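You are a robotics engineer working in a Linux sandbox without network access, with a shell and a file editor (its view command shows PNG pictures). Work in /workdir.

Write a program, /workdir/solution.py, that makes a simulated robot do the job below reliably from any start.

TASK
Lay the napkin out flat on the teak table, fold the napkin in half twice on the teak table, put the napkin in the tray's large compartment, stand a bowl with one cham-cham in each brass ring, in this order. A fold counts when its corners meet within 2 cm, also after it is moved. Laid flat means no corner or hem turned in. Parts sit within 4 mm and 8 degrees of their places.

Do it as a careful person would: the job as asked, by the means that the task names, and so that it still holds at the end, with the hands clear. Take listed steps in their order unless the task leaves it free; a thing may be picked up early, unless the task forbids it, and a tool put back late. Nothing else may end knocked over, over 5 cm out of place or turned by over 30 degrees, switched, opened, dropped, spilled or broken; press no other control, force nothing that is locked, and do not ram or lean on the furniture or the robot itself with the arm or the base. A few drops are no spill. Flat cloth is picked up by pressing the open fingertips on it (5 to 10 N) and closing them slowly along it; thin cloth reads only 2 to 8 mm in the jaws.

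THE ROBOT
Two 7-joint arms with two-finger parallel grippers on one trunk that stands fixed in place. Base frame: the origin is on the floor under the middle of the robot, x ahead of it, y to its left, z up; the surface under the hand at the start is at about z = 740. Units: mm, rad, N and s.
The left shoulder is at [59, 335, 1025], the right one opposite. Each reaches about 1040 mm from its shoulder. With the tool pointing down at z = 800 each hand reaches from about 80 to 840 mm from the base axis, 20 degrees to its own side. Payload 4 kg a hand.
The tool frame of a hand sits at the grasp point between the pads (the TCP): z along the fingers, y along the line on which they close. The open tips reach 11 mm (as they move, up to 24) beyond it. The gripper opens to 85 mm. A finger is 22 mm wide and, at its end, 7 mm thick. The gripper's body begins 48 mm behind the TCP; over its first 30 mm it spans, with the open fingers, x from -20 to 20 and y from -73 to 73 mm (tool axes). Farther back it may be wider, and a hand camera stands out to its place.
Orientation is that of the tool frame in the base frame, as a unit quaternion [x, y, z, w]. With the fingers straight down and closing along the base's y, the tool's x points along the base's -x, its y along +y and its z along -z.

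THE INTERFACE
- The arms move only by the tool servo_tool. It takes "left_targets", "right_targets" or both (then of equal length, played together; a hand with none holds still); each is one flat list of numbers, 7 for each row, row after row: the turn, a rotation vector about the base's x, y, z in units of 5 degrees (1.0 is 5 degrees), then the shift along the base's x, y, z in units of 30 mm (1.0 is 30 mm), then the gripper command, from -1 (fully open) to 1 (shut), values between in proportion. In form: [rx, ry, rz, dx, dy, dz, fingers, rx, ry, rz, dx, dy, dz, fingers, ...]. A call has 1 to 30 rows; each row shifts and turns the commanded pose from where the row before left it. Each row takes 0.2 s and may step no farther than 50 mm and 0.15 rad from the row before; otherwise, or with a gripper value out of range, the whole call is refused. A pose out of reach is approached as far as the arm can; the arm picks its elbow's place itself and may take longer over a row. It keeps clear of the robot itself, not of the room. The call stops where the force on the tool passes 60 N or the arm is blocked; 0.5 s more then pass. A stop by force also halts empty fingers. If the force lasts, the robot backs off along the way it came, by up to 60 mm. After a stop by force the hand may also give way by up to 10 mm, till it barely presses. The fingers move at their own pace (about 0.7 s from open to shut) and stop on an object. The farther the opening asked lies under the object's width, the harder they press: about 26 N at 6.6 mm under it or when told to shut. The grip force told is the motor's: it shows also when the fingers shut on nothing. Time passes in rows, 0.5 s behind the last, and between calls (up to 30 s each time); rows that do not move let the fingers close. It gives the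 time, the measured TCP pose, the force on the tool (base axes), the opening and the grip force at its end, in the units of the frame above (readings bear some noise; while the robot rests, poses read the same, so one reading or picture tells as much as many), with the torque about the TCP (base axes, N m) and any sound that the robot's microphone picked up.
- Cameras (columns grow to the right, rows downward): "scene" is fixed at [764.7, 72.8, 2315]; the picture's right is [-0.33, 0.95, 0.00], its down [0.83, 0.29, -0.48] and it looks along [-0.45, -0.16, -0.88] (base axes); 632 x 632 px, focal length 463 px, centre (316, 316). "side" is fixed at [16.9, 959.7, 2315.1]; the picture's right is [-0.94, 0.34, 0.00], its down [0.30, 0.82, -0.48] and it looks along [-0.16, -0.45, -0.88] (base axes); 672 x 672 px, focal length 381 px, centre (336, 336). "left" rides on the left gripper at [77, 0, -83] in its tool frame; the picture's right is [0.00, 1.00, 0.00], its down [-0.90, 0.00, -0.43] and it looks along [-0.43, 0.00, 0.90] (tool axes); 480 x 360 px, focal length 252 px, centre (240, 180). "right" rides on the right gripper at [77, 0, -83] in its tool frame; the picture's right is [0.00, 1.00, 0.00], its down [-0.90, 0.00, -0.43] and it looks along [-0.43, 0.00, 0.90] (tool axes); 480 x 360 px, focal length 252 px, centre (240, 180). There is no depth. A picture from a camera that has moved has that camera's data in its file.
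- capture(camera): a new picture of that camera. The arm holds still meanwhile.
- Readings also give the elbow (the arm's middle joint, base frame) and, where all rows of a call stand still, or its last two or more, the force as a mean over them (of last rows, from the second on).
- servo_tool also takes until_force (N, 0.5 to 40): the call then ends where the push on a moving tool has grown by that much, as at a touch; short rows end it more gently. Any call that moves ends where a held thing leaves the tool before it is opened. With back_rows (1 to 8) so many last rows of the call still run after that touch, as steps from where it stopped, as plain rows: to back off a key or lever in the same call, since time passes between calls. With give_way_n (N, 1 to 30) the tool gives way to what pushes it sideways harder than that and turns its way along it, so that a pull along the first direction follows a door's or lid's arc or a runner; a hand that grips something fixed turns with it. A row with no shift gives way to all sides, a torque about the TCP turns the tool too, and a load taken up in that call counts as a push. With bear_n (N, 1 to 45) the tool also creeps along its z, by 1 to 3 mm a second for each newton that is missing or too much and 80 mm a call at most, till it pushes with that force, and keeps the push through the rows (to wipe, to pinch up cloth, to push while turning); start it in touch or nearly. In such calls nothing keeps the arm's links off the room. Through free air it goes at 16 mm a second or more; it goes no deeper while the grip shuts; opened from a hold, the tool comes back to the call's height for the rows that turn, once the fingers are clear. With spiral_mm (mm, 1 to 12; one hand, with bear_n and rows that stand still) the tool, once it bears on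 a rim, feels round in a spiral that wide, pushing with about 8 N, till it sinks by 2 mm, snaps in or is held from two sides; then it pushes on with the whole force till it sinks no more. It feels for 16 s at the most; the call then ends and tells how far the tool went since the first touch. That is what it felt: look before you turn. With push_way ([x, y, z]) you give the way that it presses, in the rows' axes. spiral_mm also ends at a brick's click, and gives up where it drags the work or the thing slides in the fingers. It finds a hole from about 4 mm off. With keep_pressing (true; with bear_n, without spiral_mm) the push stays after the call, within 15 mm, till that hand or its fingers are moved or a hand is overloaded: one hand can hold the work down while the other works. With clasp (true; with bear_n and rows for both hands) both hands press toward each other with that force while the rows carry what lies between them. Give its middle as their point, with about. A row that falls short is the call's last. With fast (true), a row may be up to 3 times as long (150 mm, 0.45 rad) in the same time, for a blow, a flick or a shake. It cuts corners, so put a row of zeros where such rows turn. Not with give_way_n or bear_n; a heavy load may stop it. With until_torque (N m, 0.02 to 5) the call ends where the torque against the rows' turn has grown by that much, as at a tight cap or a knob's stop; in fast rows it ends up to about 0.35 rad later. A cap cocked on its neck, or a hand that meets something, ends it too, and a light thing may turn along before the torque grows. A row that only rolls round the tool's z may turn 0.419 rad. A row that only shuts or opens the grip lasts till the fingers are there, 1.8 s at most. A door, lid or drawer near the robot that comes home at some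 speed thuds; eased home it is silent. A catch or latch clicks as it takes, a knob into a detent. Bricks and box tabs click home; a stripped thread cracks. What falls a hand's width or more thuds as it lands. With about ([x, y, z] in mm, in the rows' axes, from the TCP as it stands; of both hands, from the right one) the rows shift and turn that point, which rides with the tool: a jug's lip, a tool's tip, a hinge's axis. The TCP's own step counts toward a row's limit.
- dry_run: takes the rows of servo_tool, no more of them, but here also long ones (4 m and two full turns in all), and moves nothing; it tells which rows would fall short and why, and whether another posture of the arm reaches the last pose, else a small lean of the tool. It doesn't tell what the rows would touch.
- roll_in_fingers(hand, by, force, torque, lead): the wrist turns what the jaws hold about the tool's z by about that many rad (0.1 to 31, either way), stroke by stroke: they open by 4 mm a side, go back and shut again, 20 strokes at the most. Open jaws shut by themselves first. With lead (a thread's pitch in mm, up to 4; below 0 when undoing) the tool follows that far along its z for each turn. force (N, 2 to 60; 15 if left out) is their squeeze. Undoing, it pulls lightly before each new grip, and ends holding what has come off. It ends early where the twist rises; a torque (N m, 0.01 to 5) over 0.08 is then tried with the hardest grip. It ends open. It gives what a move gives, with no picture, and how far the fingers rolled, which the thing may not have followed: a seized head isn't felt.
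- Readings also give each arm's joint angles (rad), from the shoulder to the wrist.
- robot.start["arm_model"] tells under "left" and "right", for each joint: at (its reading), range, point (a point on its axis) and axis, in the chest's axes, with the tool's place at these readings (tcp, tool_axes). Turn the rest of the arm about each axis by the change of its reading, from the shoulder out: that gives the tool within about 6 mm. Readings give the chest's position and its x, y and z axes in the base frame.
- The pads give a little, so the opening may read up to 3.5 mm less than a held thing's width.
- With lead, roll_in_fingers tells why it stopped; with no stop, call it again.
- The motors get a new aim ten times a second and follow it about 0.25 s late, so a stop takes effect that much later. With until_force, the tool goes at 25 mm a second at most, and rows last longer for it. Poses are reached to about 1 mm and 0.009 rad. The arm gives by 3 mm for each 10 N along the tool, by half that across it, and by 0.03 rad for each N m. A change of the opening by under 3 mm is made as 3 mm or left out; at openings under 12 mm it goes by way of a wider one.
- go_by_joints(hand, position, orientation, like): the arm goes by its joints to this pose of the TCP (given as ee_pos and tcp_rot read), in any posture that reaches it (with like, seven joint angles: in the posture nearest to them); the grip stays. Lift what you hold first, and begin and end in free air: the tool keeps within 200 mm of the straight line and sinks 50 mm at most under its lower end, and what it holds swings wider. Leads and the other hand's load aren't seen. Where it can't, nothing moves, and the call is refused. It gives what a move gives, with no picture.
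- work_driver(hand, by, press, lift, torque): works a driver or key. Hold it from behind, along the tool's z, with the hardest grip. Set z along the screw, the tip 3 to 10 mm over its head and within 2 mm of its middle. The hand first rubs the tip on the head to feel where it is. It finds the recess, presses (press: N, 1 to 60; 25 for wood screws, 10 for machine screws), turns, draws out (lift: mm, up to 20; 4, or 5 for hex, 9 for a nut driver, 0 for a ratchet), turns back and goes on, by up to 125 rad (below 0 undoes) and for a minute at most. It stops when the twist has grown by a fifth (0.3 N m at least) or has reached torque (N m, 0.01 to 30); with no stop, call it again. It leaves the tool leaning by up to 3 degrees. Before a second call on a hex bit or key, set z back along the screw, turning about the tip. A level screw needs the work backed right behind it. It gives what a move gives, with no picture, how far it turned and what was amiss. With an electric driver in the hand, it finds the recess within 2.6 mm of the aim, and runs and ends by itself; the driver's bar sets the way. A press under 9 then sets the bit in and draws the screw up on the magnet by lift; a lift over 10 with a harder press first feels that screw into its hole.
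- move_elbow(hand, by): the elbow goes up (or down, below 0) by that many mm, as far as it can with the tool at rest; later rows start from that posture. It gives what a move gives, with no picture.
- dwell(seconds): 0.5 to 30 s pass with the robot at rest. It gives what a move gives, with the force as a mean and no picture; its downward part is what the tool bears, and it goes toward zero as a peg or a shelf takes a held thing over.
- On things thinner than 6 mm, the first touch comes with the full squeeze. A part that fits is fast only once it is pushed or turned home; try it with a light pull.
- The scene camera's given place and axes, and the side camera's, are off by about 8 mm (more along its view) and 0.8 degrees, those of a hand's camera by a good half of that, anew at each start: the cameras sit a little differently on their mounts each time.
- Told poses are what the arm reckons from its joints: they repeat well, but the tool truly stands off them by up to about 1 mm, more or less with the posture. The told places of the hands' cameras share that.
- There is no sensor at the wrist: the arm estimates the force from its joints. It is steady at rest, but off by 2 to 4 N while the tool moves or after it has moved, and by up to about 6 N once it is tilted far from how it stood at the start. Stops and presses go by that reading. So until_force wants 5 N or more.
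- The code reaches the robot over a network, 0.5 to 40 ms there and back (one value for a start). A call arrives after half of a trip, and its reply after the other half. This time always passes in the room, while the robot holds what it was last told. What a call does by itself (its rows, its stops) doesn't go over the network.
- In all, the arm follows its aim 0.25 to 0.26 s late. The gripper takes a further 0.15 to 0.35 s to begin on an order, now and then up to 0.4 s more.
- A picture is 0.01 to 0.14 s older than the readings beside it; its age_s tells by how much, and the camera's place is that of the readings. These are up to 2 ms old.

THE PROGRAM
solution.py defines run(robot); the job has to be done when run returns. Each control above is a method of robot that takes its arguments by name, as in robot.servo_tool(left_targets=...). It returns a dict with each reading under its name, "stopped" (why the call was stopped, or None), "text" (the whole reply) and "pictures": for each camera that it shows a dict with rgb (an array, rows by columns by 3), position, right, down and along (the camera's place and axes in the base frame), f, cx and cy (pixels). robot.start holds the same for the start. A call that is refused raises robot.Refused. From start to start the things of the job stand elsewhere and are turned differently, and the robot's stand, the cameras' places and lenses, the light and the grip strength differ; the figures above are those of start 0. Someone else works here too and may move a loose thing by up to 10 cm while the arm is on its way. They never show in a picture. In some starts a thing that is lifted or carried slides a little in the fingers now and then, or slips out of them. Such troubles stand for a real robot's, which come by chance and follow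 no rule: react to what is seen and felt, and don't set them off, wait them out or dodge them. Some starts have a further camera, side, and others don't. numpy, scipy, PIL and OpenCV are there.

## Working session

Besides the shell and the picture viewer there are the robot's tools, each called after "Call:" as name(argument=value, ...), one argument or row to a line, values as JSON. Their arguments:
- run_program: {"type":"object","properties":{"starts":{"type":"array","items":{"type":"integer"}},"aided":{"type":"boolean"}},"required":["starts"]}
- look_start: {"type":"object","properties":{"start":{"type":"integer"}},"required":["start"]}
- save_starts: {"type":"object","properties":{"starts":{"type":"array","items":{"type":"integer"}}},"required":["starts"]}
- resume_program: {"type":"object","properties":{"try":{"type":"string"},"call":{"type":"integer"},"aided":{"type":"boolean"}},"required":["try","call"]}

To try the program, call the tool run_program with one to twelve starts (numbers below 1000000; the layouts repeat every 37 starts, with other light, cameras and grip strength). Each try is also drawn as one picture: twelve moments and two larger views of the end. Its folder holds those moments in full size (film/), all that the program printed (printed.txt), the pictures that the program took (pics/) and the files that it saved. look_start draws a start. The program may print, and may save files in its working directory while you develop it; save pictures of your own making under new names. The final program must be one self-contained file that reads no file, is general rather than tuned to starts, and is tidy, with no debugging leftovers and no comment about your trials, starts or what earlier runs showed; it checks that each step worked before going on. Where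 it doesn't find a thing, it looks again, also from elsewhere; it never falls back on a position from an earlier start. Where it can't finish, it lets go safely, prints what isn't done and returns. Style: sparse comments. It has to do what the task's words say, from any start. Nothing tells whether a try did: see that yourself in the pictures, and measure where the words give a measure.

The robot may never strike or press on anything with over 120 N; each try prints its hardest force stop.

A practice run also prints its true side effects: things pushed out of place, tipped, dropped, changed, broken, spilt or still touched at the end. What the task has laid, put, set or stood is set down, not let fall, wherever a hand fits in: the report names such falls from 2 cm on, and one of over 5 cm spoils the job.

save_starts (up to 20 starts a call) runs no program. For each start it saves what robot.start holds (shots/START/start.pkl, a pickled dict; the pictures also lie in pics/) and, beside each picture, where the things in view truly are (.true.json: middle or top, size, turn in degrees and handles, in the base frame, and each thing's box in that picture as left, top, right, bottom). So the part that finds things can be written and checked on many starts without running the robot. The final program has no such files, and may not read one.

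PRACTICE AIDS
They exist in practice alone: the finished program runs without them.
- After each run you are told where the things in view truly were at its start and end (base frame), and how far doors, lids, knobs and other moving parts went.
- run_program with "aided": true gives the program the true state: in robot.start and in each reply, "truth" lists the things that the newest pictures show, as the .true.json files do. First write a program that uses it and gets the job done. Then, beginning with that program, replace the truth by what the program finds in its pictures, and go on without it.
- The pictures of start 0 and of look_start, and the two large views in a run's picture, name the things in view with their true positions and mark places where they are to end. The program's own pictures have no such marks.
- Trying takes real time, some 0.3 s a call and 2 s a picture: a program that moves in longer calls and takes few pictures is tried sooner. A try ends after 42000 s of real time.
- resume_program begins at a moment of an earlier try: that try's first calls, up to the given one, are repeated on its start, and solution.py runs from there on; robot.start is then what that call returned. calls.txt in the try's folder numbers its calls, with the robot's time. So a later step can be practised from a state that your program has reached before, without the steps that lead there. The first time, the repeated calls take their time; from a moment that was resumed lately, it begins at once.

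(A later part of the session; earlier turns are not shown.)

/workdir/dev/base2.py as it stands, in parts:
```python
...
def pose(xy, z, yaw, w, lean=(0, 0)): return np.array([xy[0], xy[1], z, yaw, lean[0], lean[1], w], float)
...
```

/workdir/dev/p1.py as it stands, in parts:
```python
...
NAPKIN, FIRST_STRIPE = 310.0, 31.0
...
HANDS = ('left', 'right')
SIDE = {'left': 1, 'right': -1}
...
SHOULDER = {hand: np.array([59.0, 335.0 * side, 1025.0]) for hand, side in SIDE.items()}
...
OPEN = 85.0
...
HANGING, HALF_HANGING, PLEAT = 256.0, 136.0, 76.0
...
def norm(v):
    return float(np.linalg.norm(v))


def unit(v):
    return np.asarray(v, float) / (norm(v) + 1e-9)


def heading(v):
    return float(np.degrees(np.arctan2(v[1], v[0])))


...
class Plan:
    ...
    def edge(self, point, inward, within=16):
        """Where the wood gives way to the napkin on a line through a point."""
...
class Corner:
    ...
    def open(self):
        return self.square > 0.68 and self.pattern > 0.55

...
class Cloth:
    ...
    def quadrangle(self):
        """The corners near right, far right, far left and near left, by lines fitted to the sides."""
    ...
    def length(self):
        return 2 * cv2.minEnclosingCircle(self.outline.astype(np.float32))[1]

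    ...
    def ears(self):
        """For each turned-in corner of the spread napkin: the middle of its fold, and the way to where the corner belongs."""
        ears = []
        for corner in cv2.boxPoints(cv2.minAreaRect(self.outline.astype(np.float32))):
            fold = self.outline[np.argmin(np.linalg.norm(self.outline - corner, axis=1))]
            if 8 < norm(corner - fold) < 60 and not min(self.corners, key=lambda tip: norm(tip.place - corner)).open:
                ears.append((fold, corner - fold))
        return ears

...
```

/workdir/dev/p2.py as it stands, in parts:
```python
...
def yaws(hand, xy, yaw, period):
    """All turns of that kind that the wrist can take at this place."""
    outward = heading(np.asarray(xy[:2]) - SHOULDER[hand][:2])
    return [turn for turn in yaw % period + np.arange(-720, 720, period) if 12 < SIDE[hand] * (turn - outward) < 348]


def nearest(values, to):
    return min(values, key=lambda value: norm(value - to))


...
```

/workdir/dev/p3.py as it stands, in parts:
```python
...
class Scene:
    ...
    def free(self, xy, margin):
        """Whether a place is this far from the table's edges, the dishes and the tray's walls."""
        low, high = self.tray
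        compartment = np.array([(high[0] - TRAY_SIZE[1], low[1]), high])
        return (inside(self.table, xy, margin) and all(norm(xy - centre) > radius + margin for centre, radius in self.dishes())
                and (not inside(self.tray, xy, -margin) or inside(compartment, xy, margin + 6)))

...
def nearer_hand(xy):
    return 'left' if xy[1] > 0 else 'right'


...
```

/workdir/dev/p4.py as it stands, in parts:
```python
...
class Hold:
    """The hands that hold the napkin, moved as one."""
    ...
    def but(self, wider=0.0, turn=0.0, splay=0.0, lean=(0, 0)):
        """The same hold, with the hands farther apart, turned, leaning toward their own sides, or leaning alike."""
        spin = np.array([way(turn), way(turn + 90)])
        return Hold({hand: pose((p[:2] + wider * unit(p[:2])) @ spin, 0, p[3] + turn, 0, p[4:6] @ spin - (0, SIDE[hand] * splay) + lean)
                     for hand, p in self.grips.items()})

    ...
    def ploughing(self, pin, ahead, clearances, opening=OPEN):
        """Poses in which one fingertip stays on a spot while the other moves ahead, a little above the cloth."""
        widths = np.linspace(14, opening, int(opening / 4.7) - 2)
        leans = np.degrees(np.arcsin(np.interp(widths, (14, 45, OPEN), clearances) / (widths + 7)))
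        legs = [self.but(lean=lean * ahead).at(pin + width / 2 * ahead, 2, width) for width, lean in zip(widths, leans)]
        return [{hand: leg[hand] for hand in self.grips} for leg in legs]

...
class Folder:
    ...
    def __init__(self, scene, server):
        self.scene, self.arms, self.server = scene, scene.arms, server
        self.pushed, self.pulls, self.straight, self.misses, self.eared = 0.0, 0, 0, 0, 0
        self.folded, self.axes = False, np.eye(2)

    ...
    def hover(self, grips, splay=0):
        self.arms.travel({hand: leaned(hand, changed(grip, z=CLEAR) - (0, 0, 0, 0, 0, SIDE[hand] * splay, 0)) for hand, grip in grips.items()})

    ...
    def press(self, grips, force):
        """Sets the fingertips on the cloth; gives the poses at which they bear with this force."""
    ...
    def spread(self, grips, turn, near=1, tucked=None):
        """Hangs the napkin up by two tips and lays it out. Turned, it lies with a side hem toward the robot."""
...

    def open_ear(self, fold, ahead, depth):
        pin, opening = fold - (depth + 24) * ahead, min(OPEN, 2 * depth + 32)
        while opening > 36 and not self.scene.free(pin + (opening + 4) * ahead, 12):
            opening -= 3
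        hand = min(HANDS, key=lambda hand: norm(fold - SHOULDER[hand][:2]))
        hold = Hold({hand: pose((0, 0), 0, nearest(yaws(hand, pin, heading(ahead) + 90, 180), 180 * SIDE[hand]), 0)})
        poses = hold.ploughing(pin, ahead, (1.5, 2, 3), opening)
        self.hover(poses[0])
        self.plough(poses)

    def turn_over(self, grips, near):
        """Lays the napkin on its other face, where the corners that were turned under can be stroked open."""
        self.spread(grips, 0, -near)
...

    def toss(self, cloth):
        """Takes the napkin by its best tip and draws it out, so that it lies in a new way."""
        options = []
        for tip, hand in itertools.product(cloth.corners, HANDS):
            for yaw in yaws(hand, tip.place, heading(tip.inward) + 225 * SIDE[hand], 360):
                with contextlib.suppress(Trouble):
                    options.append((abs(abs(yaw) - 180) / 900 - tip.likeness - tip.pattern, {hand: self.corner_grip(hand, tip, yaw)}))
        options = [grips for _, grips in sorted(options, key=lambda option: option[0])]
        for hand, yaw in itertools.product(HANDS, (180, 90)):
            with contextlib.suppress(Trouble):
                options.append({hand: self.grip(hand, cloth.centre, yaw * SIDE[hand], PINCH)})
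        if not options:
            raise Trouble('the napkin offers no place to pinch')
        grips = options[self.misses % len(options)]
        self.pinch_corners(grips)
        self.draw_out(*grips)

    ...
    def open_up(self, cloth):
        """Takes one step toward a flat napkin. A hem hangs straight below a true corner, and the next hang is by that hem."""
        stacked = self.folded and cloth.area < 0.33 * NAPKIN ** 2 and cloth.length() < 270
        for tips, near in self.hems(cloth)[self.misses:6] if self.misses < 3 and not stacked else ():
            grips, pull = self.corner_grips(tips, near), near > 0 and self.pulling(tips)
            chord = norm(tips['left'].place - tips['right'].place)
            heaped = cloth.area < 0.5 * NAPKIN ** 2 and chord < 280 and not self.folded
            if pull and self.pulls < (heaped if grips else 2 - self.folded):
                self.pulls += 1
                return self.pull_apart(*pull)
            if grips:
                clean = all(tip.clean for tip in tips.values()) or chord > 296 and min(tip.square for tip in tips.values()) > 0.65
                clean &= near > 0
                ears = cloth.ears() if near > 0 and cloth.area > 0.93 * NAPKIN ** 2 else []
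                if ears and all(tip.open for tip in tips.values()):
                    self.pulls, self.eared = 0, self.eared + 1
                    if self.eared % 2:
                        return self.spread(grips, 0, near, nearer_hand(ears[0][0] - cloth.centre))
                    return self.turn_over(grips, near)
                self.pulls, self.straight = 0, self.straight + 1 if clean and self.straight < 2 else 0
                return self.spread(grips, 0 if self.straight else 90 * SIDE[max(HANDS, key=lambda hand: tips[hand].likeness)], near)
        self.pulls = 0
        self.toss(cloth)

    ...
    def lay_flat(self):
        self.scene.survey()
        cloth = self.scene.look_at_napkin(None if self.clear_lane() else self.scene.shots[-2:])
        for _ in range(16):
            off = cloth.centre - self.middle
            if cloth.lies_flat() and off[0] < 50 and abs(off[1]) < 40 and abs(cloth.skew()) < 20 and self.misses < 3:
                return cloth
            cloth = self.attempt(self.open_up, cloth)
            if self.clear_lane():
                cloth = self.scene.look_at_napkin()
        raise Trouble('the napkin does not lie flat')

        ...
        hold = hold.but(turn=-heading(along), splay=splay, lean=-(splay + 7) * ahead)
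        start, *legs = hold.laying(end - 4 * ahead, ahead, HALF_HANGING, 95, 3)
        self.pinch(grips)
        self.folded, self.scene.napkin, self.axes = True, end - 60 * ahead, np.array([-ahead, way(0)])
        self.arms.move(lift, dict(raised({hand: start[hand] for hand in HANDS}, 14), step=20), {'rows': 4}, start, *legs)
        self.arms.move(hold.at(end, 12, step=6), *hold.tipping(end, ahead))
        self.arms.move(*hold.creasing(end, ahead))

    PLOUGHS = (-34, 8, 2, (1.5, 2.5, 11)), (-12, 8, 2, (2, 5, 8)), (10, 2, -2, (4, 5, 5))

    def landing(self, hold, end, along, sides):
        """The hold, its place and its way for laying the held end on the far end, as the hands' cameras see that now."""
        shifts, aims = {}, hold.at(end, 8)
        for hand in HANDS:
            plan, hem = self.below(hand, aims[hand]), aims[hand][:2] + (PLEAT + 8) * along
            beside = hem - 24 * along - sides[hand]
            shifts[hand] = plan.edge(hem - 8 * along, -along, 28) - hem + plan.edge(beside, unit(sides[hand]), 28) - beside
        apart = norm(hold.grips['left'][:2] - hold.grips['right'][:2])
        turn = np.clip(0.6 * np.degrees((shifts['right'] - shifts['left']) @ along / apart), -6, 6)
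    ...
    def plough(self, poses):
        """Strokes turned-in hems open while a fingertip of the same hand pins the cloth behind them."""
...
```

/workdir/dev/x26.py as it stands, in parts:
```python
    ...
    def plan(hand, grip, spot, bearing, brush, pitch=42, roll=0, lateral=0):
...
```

```bash
cd /workdir; sed -n 421,900p dev/p4.py; cat dev/tail.py dev/x41.py; cat dev/mk.sh dev/b.sh
```

```text
    def landing(self, hold, end, along, sides):
        """The hold, its place and its way for laying the held end on the far end, as the hands' cameras see that now."""
        shifts, aims = {}, hold.at(end, 8)
        for hand in HANDS:
            plan, hem = self.below(hand, aims[hand]), aims[hand][:2] + (PLEAT + 8) * along
            beside = hem - 24 * along - sides[hand]
            shifts[hand] = plan.edge(hem - 8 * along, -along, 28) - hem + plan.edge(beside, unit(sides[hand]), 28) - beside
        apart = norm(hold.grips['left'][:2] - hold.grips['right'][:2])
        turn = np.clip(0.6 * np.degrees((shifts['right'] - shifts['left']) @ along / apart), -6, 6)
        turned, hand = hold.but(turn=turn), nearer_hand(self.axes[0])
        end = end + shifts[hand] + (hold.grips[hand] - turned.grips[hand])[:2] + 6 * self.axes[0]
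        return turned, end, way(heading(along) + turn)

    def fold_second(self, cloth):
        """Takes the near end by both layers and turns it over onto the far end."""
        near_right, far_right, far_left, near_left = cloth.quadrangle()
        along, half = unit(far_left + far_right - near_left - near_right), PLEAT / 2
        sides = {hand: -(25 * SIDE[hand] + 5 * self.axes[0, 1]) * left_of(along) for hand in HANDS}
        grips = {hand: self.grip(hand, corner + sides[hand] + (half + 2) * along, heading(along) + 270 * SIDE[hand], PLEAT, 5 * unit(sides[hand]))
                 for hand, corner in zip(HANDS, (near_left, near_right))}
        self.hover(grips)
        grips = {hand: self.inset(hand, grip, sides[hand], (half + 2) * along) for hand, grip in grips.items()}
        hold, reach = Hold(grips), NAPKIN - 2 * PLEAT
        end = hold.centre + (half + reach) * along
        arc = [hold.at(end - left * reach * along, height, step=14) for left, height in ((0.79, 40), (0.65, 60), (0.48, 68), (0.3, 58))]
        self.pinch(grips, dict.fromkeys(HANDS, along), slant=0.5 * along)
        self.scene.napkin = cloth.centre + NAPKIN / 4 * along
        self.arms.move(*arc, rest=2)
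        hold, end, along = self.landing(hold, end, along, sides)
        self.arms.move(hold.at(end - 17 * along, 38, step=14), hold.at(end - 5 * along, 18, step=10), hold.at(end, 7, step=8))
        self.let_pleats_go(hold, end, along)
        self.open_hems(hold, end, along)

    def open_hems(self, hold, end, along):
        for pin, wider, shift, clearances in self.PLOUGHS:
            self.plough(hold.but(wider=wider).ploughing(end + pin * along + shift * self.axes[0], along, clearances))

    def let_pleats_go(self, hold, end, along):
        self.arms.move(dict(hold.at(end, 7, 30), rows=2), {}, {}, hold.at(end, 29, 30, 8), hold.at(end + 45 * along, 29, 30, 9),
                       hold.at(end + 45 * along, 55, 30, 20))

    def plough(self, poses):
        """Strokes turned-in hems open while a fingertip of the same hand pins the cloth behind them."""
        self.arms.move(raised(poses[0], 50))
        pressed = self.press(poses[0], 5)
        poses = [{hand: changed(p, z=p[2] + pressed[hand][2] - poses[0][hand][2]) for hand, p in step.items()} for step in poses]
        self.arms.move(*poses, rest=2)
        with contextlib.suppress(Trouble):
            self.arms.move(raised(poses[-1], 40, step=20))

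    def smooth(self, cloth):
        """Wipes the top layer from the crease toward its free corner, with a touch that is barely felt at first."""
        corners, self.axes = cloth.square(self.axes)
        (crease, across), stroke = self.axes, 26 if inside(self.scene.tray, cloth.centre) else 42
        spot = corners[1] - 38 * crease + 80 * across
        hand = min(HANDS, key=lambda hand: norm(spot - SHOULDER[hand][:2]))
        start = self.grip(hand, spot, nearest(yaws(hand, spot, heading(across), 180), 180 * SIDE[hand]), 0, -12 * across)
        end = changed(start, stroke * across, z=start[2] + 0.8)
        self.hover({hand: start})
        self.arms.move(raised({hand: start}, 30), rest=2)
        self.arms.move(raised({hand: start}, 3, step=10), {}, {hand: end, 'step': 5}, raised({hand: end}, 30, step=15))

    def align(self, cloth):
        """Turns and slides the folded napkin under two fingertips, until its second crease faces the compartment."""
        corners, axes = cloth.square(self.axes)
        spot, end = corners[:2].mean(0) + 34 * axes[1], self.rim + (0, 81)
        turn = wrapped(90 - heading(axes[1]))
        hand = min(HANDS, key=lambda hand: max(norm(place - SHOULDER[hand][:2]) for place in (spot, end)))
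        yaw = nearest(yaws(hand, spot, heading(axes[1]), 180), {'left': 270, 'right': -90}[hand] - turn)
        start, stop = self.grip(hand, spot, yaw, 70), self.grip(hand, end, yaw + turn, 70)
        self.hover({hand: start})
        pressed = self.press({hand: start}, 5)[hand]
        path = [self.grip(hand, spot + done * (end - spot), yaw + done * turn, 70) for done in np.linspace(0, 1, 9)]
        self.scene.napkin, self.axes = end + (0, 45), axes @ [way(turn), way(turn + 90)]
        self.arms.move(*({hand: changed(p, z=p[2] + pressed[2] - start[2]), 'step': 10} for p in path), rest=1)
        with contextlib.suppress(Trouble):
            self.arms.move(raised({hand: stop}, 30, step=15))

    def stow(self, cloth):
        """Takes hold of the second crease while the other hand pins the free edges, and draws the napkin over the rim."""
        corners, (crease, across) = cloth.square(self.axes)
        grip = self.grip('right', corners[:2].mean(0) - 8 * crease + 10 * across, heading(across) - 270, 42)
        pin = self.grip('left', corners[2:].mean(0) + 22 * crease - 25 * across, heading(across) + 180, 70, -12 * across)
        self.hover({'right': grip, 'left': pin})
        grip = self.inset('right', grip, 10 * across)
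        pinned = self.press({'left': pin}, 8)
        self.pinch({'right': grip}, {'right': across})
        with contextlib.suppress(Trouble):
            self.arms.move(raised(pinned, 30))
        self.arms.move(raised(pinned, 60), {'left': leaned('left', changed(pin, 120 * across, CLEAR))})
        self.scene.napkin, self.axes = self.compartment, np.diag([np.sign(crease[0]), 1])
        hold, end = by_corners(0, ['right']), self.compartment - (8, 76) @ self.axes
        self.arms.move(hold.at((end[0], self.rim[1]), 42, step=12), hold.at(end + (0, 40), 36, step=16), hold.at(end, 14, step=10))
        self.arms.move(dict(hold.at(end, 14, 24), rows=2), {}, {}, hold.at(end - (0, 8), 22, 24, step=8),
                       hold.at(end - (0, 22), 28, 24, step=8), hold.at(end - (0, 22), 70, 24))

    def stowed(self, cloth):
        return cloth.quartered() and abs(cloth.outline - self.compartment).max() < 108

    def advance(self, step, cloth, before, after):
        """Repeats a step for as long as it leaves the napkin as it was."""
        for _ in range(3):
            cloth = self.attempt(step, cloth)
            if after(cloth):
                return cloth
            if not before(cloth):
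                break
        raise Trouble('the napkin does not lie as it should')

    def tidy(self, cloth):
        """Smooths the top layer until it reaches the corners below."""
        for done in range(2):
            if cloth.shortfall(self.axes)[1] < 8 + done or not cloth.quartered():
                break
            cloth = self.attempt(self.smooth, cloth)
        return cloth

    def finish(self, cloth):
        return self.tidy(self.attempt(self.align, cloth))

    def fold_and_stow(self):
        cloth = self.advance(self.fold_first, self.lay_flat(), Cloth.lies_flat, Cloth.halved)
        cloth = self.advance(self.fold_second, cloth, Cloth.halved, Cloth.quartered)
        cloth = self.finish(cloth)
        cloth = self.advance(self.stow, cloth, lambda cloth: cloth.quartered() and not inside(self.scene.tray, cloth.centre), self.stowed)
        self.tidy(cloth)


def recover(folder, trouble):
    """Sets down what the hands hold and opens them."""
    print('Trying again:', trouble)
    arms = folder.arms
    for step in (folder.server.put_back, folder.let_go):
        with contextlib.suppress(Trouble):
            step()
    for hand in HANDS:
        with contextlib.suppress(Trouble):
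            p = arms.pose[hand]
            if p[6] < OPEN:
                arms.move({hand: changed(p, z=p[2] + 3, width=min(OPEN, max(p[6], arms.width(hand) + 12, 34))), 'rows': 2}, rest=2)


def run(robot):
    scene = Scene(Arms(robot))
    server = Server(scene)
    folder = Folder(scene, server)
    for job, tries, name in ((folder.fold_and_stow, TRIES, 'the napkin is not folded twice and in the tray'),
                             (server.serve, 8, 'the bowls are not in the rings with a cham-cham each')):
        for _ in range(tries):
            try:
                job()
                break
            except Trouble as trouble:
                recover(folder, trouble)
        else:
            print('Not done:', name)
    with contextlib.suppress(Trouble):
        scene.arms.travel({})


# ======== practice only
import os, pickle, time, traceback, functools
np.set_printoptions(precision=1, suppress=True, linewidth=200)
LOG = open('log.txt', 'w', buffering=1)
RUN, START = int(os.path.basename(os.getcwd()).split('_')[0]), int(os.getcwd().split('start')[-1].split('_')[0])
D = dict(n=0, depth=0, calls=0, truth={}, step='', t=0, scene=None)
def log(*a): print(' ' * D['depth'] + ' '.join(str(x) for x in a), file=LOG)
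def meet(q):
    q = np.array(q); return [round(norm(q[i] - q[j])) for i, j in ((0, 1), (1, 2), (2, 3), (3, 0), (0, 2), (1, 3))]
class Proxy:
    def __init__(s, r): s.r = r; s.start = r.start; s.Refused = r.Refused
    def __getattr__(s, name):
        def call(**kw):
            D['calls'] += 1; rep = getattr(s.r, name)(**kw); D['t'] = rep.get('time', D['t'])
            if name == 'capture':
                h = kw['camera']; f = f"cap_{D['n']:03d}_{h}_{D['step']}.pkl"; D['n'] += 1
                pickle.dump(dict(D['arms'].reading, **rep, offsets=D['arms'].offsets), open(f, 'wb'))
                for t in rep.get('truth', []): D['truth'][t['name']] = [u for u in rep['truth'] if u['name'] == t['name']]
                log(f"#{D['calls']}", f)
            else:
                hs = [h for h in HANDS if h + '_targets' in kw or kw.get('hand') == h]
                odd = [l[:200] for l in rep['text'].split('\n') if 'out of reach' in l or 'sound' in l or 'heard' in l]
                log(f"#{D['calls']}", name[:5], rep['time'], *(f"{h[0]} {np.array(rep[h + '_ee_pos'])} F{np.array(rep[h + '_ft_force'])} w{rep[h + '_grip_width']}/{rep[h + '_grip_force']}" for h in hs), rep['stopped'] or '', odd or '')
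            return rep
        return call
def traced(cls, *names):
    for name in names:
        def wrap(f, name=name):
            @functools.wraps(f)
            def g(s, *a, **k):
                if name in ('spread', 'toss', 'fold_first', 'fold_second', 'stow', 'smooth', 'serve', 'open_ear') and D['scene']:
                    save = dict(axes=getattr(s, 'axes', None), order=D.get('order'), offsets=D['arms'].offsets, pose=D['arms'].pose, **{x: getattr(D['scene'], x) for x in ('table', 'tray', 'plate', 'bowls', 'napkin')})
                    pickle.dump(save, open(f"state_{D['calls']}_{name}.pkl", 'wb'))
                log('>', name, *[x for x in a if isinstance(x, (str, int, float, dict, np.ndarray)) and 'Corner' not in str(x)]); D['depth'] += 1; old = D['step']; D['step'] = name
                try: r = f(s, *a, **k)
                except Trouble as e: log('TROUBLE', e); D['last'] = name + '!'; raise
                finally: D['depth'] -= 1; D['step'] = old
                T = D['truth']
                if name == 'look_at_napkin':
                    log('= cloth', r.centre, 'area %.3f' % (r.area / NAPKIN ** 2), r.whole, 'flat', r.lies_flat(), 'rect', np.sort(cv2.minAreaRect(r.outline.astype('f'))[1]), 'quad', r.quadrangle().round().astype(int).tolist(), [(k.place.round().astype(int).tolist(), round(float(k.square), 2), round(float(k.pattern), 2)) for k in r.corners])
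                    if 'napkin' in T: t = T['napkin'][0]; log('= TRUE', np.array(t['own_corners']).astype(int).tolist(), t['lies_open'], t['top_z'], 'meet', meet(t['own_corners']))
                    D['looks'] = D.get('looks', 0) + 1
                    pickle.dump(dict(rgb=r.plan.rgb.astype('u1'), origin=r.plan.origin, outline=r.outline, corners=[(k.place, k.square, k.pattern) for k in r.corners], truth=T.get('napkin'), after=D.get('last', '') + D.get('tag', '')), open(f"cloth_{D['looks']:02d}.pkl", 'wb'))
                elif name == 'survey':
                    log('= table', s.table.ravel(), 'tray', s.tray.ravel(), 'plate', s.plate, 'bowls', *s.bowls, 'napkin', s.napkin)
                    log('= TRUE', {n: [t['centre'][:2] for t in T.get(n, [])] for n in ('teal tray', 'sweets plate', 'steel katori bowl')})
                elif name == 'find_bowl': log('= bowl', s.scene.bowls[a[1]], r, 'rings', *s.rings, 'TRUE', [t['centre'] for t in T.get('steel katori bowl', [])])
                elif r is not None and name != 'lay_flat': log('=', r)
                if name in ('spread', 'pull_apart', 'toss', 'fold_first', 'fold_second', 'stow', 'smooth', 'open_ear', 'align'): D['last'] = name + (' '.join(map(str, a[1:])) if name == 'spread' else '')
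                return r
            return g
        setattr(cls, name, wrap(getattr(cls, name)))
traced(Scene, 'survey', 'look_at_napkin')
traced(Server, 'find_bowl', 'find_loose_sweet', 'fill', 'move_bowl', 'find_places', 'stand', 'serve', 'push_plate', 'put_back')
traced(Folder, 'centred', 'pinch', 'pull_apart', 'spread', 'toss', 'let_go', 'fold_first', 'fold_second', 'stow', 'smooth')
_arms, _scene = Arms.__init__, Scene.__init__
def _a(s, robot): D['arms'] = s; _arms(s, robot)
def _s(s, arms): D['scene'] = s; _scene(s, arms)
Arms.__init__, Scene.__init__ = _a, _s
_run = run
def run(robot):
    t = time.time()
    try: globals().get('trial', _run)(Proxy(robot))
    except Exception as e: log(traceback.format_exc()); print('EXC', repr(e))
    log('real', round(time.time() - t))
def true_corners(robot):
    rep = robot.r.capture(camera='left'); D['calls'] += 1
    t = [t for t in rep.get('truth', []) if t['name'] == 'napkin']
    return np.array(t[0]['own_corners'], float) if t else np.full((4, 3), 0.0)
def rel(K, axes):
    K = K[D['order']]; uv = ((K[:, :2] - K[2, :2]) @ axes.T).round().astype(int)
    return 'max %d  A %s B %s D %s z %s' % (max(meet(K)), uv[0], uv[1], uv[3], (K[:, 2] - 740).round().astype(int))
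def say(s, what):
    K = true_corners(D['robot']); log('STAGE', what, rel(K, s.axes), 'C', K[D['order'][2]][:2].round().astype(int), 'w', [D['arms'].width(h) for h in HANDS])
traced(Folder, 'align', 'inset', 'open_ear')
LIMIT, SERVE, ONCE, PEEK = 420, False, True, True
def wrap(robot):
    D['robot'] = robot
    last = lambda: np.array(D['truth']['napkin'][0]['own_corners'], float)
    _p, _l, _g, _pl = Folder.pinch, Folder.landing, Folder.let_pleats_go, Folder.plough
    def pinch(s, grips, *a, **k):
        _p(s, grips, *a, **k)
        if D['step'] == 'stow': say(s, 'stow held')
        if D['step'] in ('stow', 'fold_second') and PEEK: [s.arms.look(h) for h in grips]
    def landing(s, hold, end, along, sides):
        r = _l(s, hold, end, along, sides); say(s, 'aim %s %.1f' % ((r[1] - end).round(), heading(r[2]) - heading(along))); return r
    def go(s, *a):
        say(s, 'placed'); _g(s, *a); say(s, 'freed')
        if PEEK: [s.arms.look(h) for h in HANDS]
    def plough(s, *a):
        
        if PEEK and D['step'] == 'open_ear': [s.arms.look(h) for h in a[0][0]]
        _pl(s, *a)
        if D['step'] == 'fold_second': say(s, 'ploughed')
        if PEEK: [s.arms.look(h) for h in a[0][0]]
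    Folder.pinch, Folder.landing, Folder.let_pleats_go, Folder.plough = pinch, landing, go, plough
    _a = Folder.attempt
    def attempt(s, step, cloth):
        name = step.__name__
        if D['t'] > LIMIT and name == 'open_up': raise Trouble('enough')
        if name == 'fold_first':
            D['order'] = [int(np.argmin(np.linalg.norm(last()[:, :2] - cloth.quadrangle()[i], axis=1))) for i in ((0, 3, 2, 1) if cloth.shear() < 0 else (3, 0, 1, 2))]
            log('ORDER', D['order'], 'shear', round(cloth.shear()))
        cloth = _a(s, step, cloth)
        rect = np.sort(cv2.minAreaRect(cloth.outline.astype('f'))[1]).round().astype(int)
        if name == 'fold_first':
            K = last()[D['order']]; f = lambda d: np.append(s.axes @ d[:2], d[2]).round().astype(int)
            log('RESULT strip', 'u', int(s.axes[0, 1]), 'B-A', f(K[1] - K[0]), 'C-D', f(K[2] - K[3]), 'len', round(norm(K[1] - K[2])), round(norm(K[0] - K[3])), 'rect', rect, 'skew', round(cloth.skew()), 'C', K[2])
        if name in ('fold_second', 'align', 'smooth', 'stow', 'comb'):
            axes = cloth.square(s.axes)[1]
            log('RESULT', name[-6:], rel(last(), axes), 'short', cloth.shortfall(s.axes).round().astype(int), 'rect', rect, 'v', round(heading(axes[1])))
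        return cloth
    Folder.attempt = attempt
    _fs = Folder.fold_and_stow
    def fs(s):
        if D['t'] > LIMIT or D.get('once'): raise Trouble('enough')
        D['once'] = ONCE
        _fs(s)
    Folder.fold_and_stow = fs
    if not SERVE: Server.serve = lambda s: None
def trial(robot):
    wrap(robot); _run(robot)
#!/bin/bash
cd /workdir; cat dev/p1.py dev/p2.py dev/p3.py dev/p4.py dev/tail.py "$@" > solution.py; python3 -m py_compile solution.py && wc -l solution.py
#!/bin/bash
cd /workdir; for d in runs/$1_*; do echo "== ${d##*start} $(grep -c '> spread' $d/log.txt) spreads $(grep -h ORDER $d/log.txt | tr -d ' ' | tr '\n' ' ')"; grep -hE "${2:-RESULT|TROUB|Error}" $d/log.txt | sed 's/^ *//; s/RESULT //; s/STAGE /  /; s/  */ /g; s/\[ /[/g' | cut -c1-120 | head -${3:-12}; done
```

```bash
cd /workdir; cp dev/p4.py dev/p4_106.py; cp dev/p1.py dev/p1_106.py; python3 - <<'E'
import re
s=open('dev/p4.py').read()
def rep(a,b):
    global s
    assert s.count(a)==1,(a,s.count(a)); s=s.replace(a,b)
rep("""aims[hand][:2] + (PLEAT + 8) * along""","""aims[hand][:2] + (PLEAT + 15) * along""")
rep("""beside = hem - 24 * along - sides[hand]
            shifts[hand] = plan.edge(hem - 8 * along, -along, 28)""","""beside = hem - 31 * along - sides[hand]
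            shifts[hand] = plan.edge(hem - 15 * along, -along, 28)""")
rep("""    PLOUGHS = (-34, 8, 2, (1.5, 2.5, 11)), (-12, 8, 2, (2, 5, 8)), (10, 2, -2, (4, 5, 5))

""","")
rep("""        for pin, wider, shift, clearances in self.PLOUGHS:
            self.plough(hold.but(wider=wider).ploughing(end + pin * along + shift * self.axes[0], along, clearances))""",
"""        for pin, clearances in ((-36, (1.5, 2.5, 9)), (-12, (2, 5, 8))):
            self.plough(hold.but(wider=8).ploughing(end + pin * along + 2 * self.axes[0], along, clearances))""")
rep("pressed = self.press(poses[0], 5)","pressed = self.press(poses[0], 8)")
a=s.index("    def open_ear(self"); b=s.index("    def toss(self")
s=s[:a]+'''    def open_ear(self, fold, ahead, depth):
        """Strokes a corner open that is turned in on top."""
        pin, opening = fold - (depth + 24) * ahead, min(OPEN, 2 * depth + 38)
        while opening > 36 and not self.scene.free(pin + (opening + 4) * ahead, 12):
            opening -= 3
        hand = min(HANDS, key=lambda hand: norm(fold - SHOULDER[hand][:2]))
        hold = Hold({hand: pose((0, 0), 0, nearest(yaws(hand, pin, heading(ahead) + 90, 180), 180 * SIDE[hand]), 0)})
        poses = hold.ploughing(pin, ahead, (1.5, 2, 3), opening)
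        self.hover(poses[0])
        self.plough(poses)

'''+s[b:]
rep('''        stacked = self.folded and cloth.area < 0.33 * NAPKIN ** 2 and cloth.length() < 270
        for tips, near in self.hems(cloth)[self.misses:6] if self.misses < 3 and not stacked else ():
''','''        stacked = self.folded and cloth.area < 0.33 * NAPKIN ** 2 and cloth.length() < 270
        ears, hems = cloth.ears(), self.hems(cloth)
        self.stroked = bool(ears) and not self.stroked
        if self.stroked:
            for fold, out in ears:
                self.open_ear(fold, unit(unit(out) + 0.8 * unit(fold - cloth.centre)), norm(out))
            return
        if ears:
            hems.sort(key=lambda hem: not all(tip.open for tip in hem[0].values()))
        for tips, near in hems[self.misses:6] if self.misses < 3 and not stacked else ():
''')
rep('''                ears = cloth.ears() if near > 0 and cloth.area > 0.93 * NAPKIN ** 2 else []
                if ears and all(tip.open for tip in tips.values()):
                    self.pulls, self.eared = 0, self.eared + 1
                    if self.eared % 2:
                        return self.spread(grips, 0, near, nearer_hand(ears[0][0] - cloth.centre))
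                    return self.turn_over(grips, near)
''','''                if ears and all(tip.open for tip in tips.values()):
                    self.pulls, self.eared = 0, self.eared + 1
                    if self.eared % 2 and near > 0:
                        return self.spread(grips, 0, near, nearer_hand(ears[0][0] - cloth.centre))
                    return self.spread(grips, 0, -near)
''')
rep("self.folded, self.axes = False, np.eye(2)","self.folded, self.stroked, self.axes = False, False, np.eye(2)")
rep("for _ in range(16):","for _ in range(22):")
open('dev/p4.py','w').write(s)
s=open('dev/p1.py').read()
rep('''        ears = []
        for corner in cv2.boxPoints(cv2.minAreaRect(self.outline.astype(np.float32))):
''','''        ears = []
        for corner in self.quadrangle() if self.area > 0.93 * NAPKIN ** 2 else ():
''')
rep("if 8 < norm(corner - fold) < 60","if 7 < norm(corner - fold) < 60")
open('dev/p1.py','w').write(s)
E
dev/mk.sh dev/x41.py; python3 - <<'E'
for n in range(851,888): print(n,n%37,end=' | ')
E
```

```text
1691 solution.py
851 0 | 852 1 | 853 2 | 854 3 | 855 4 | 856 5 | 857 6 | 858 7 | 859 8 | 860 9 | 861 10 | 862 11 | 863 12 | 864 13 | 865 14 | 866 15 | 867 16 | 868 17 | 869 18 | 870 19 | 871 20 | 872 21 | 873 22 | 874 23 | 875 24 | 876 25 | 877 26 | 878 27 | 879 28 | 880 29 | 881 30 | 882 31 | 883 32 | 884 33 | 885 34 | 886 35 | 887 36 | 
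```

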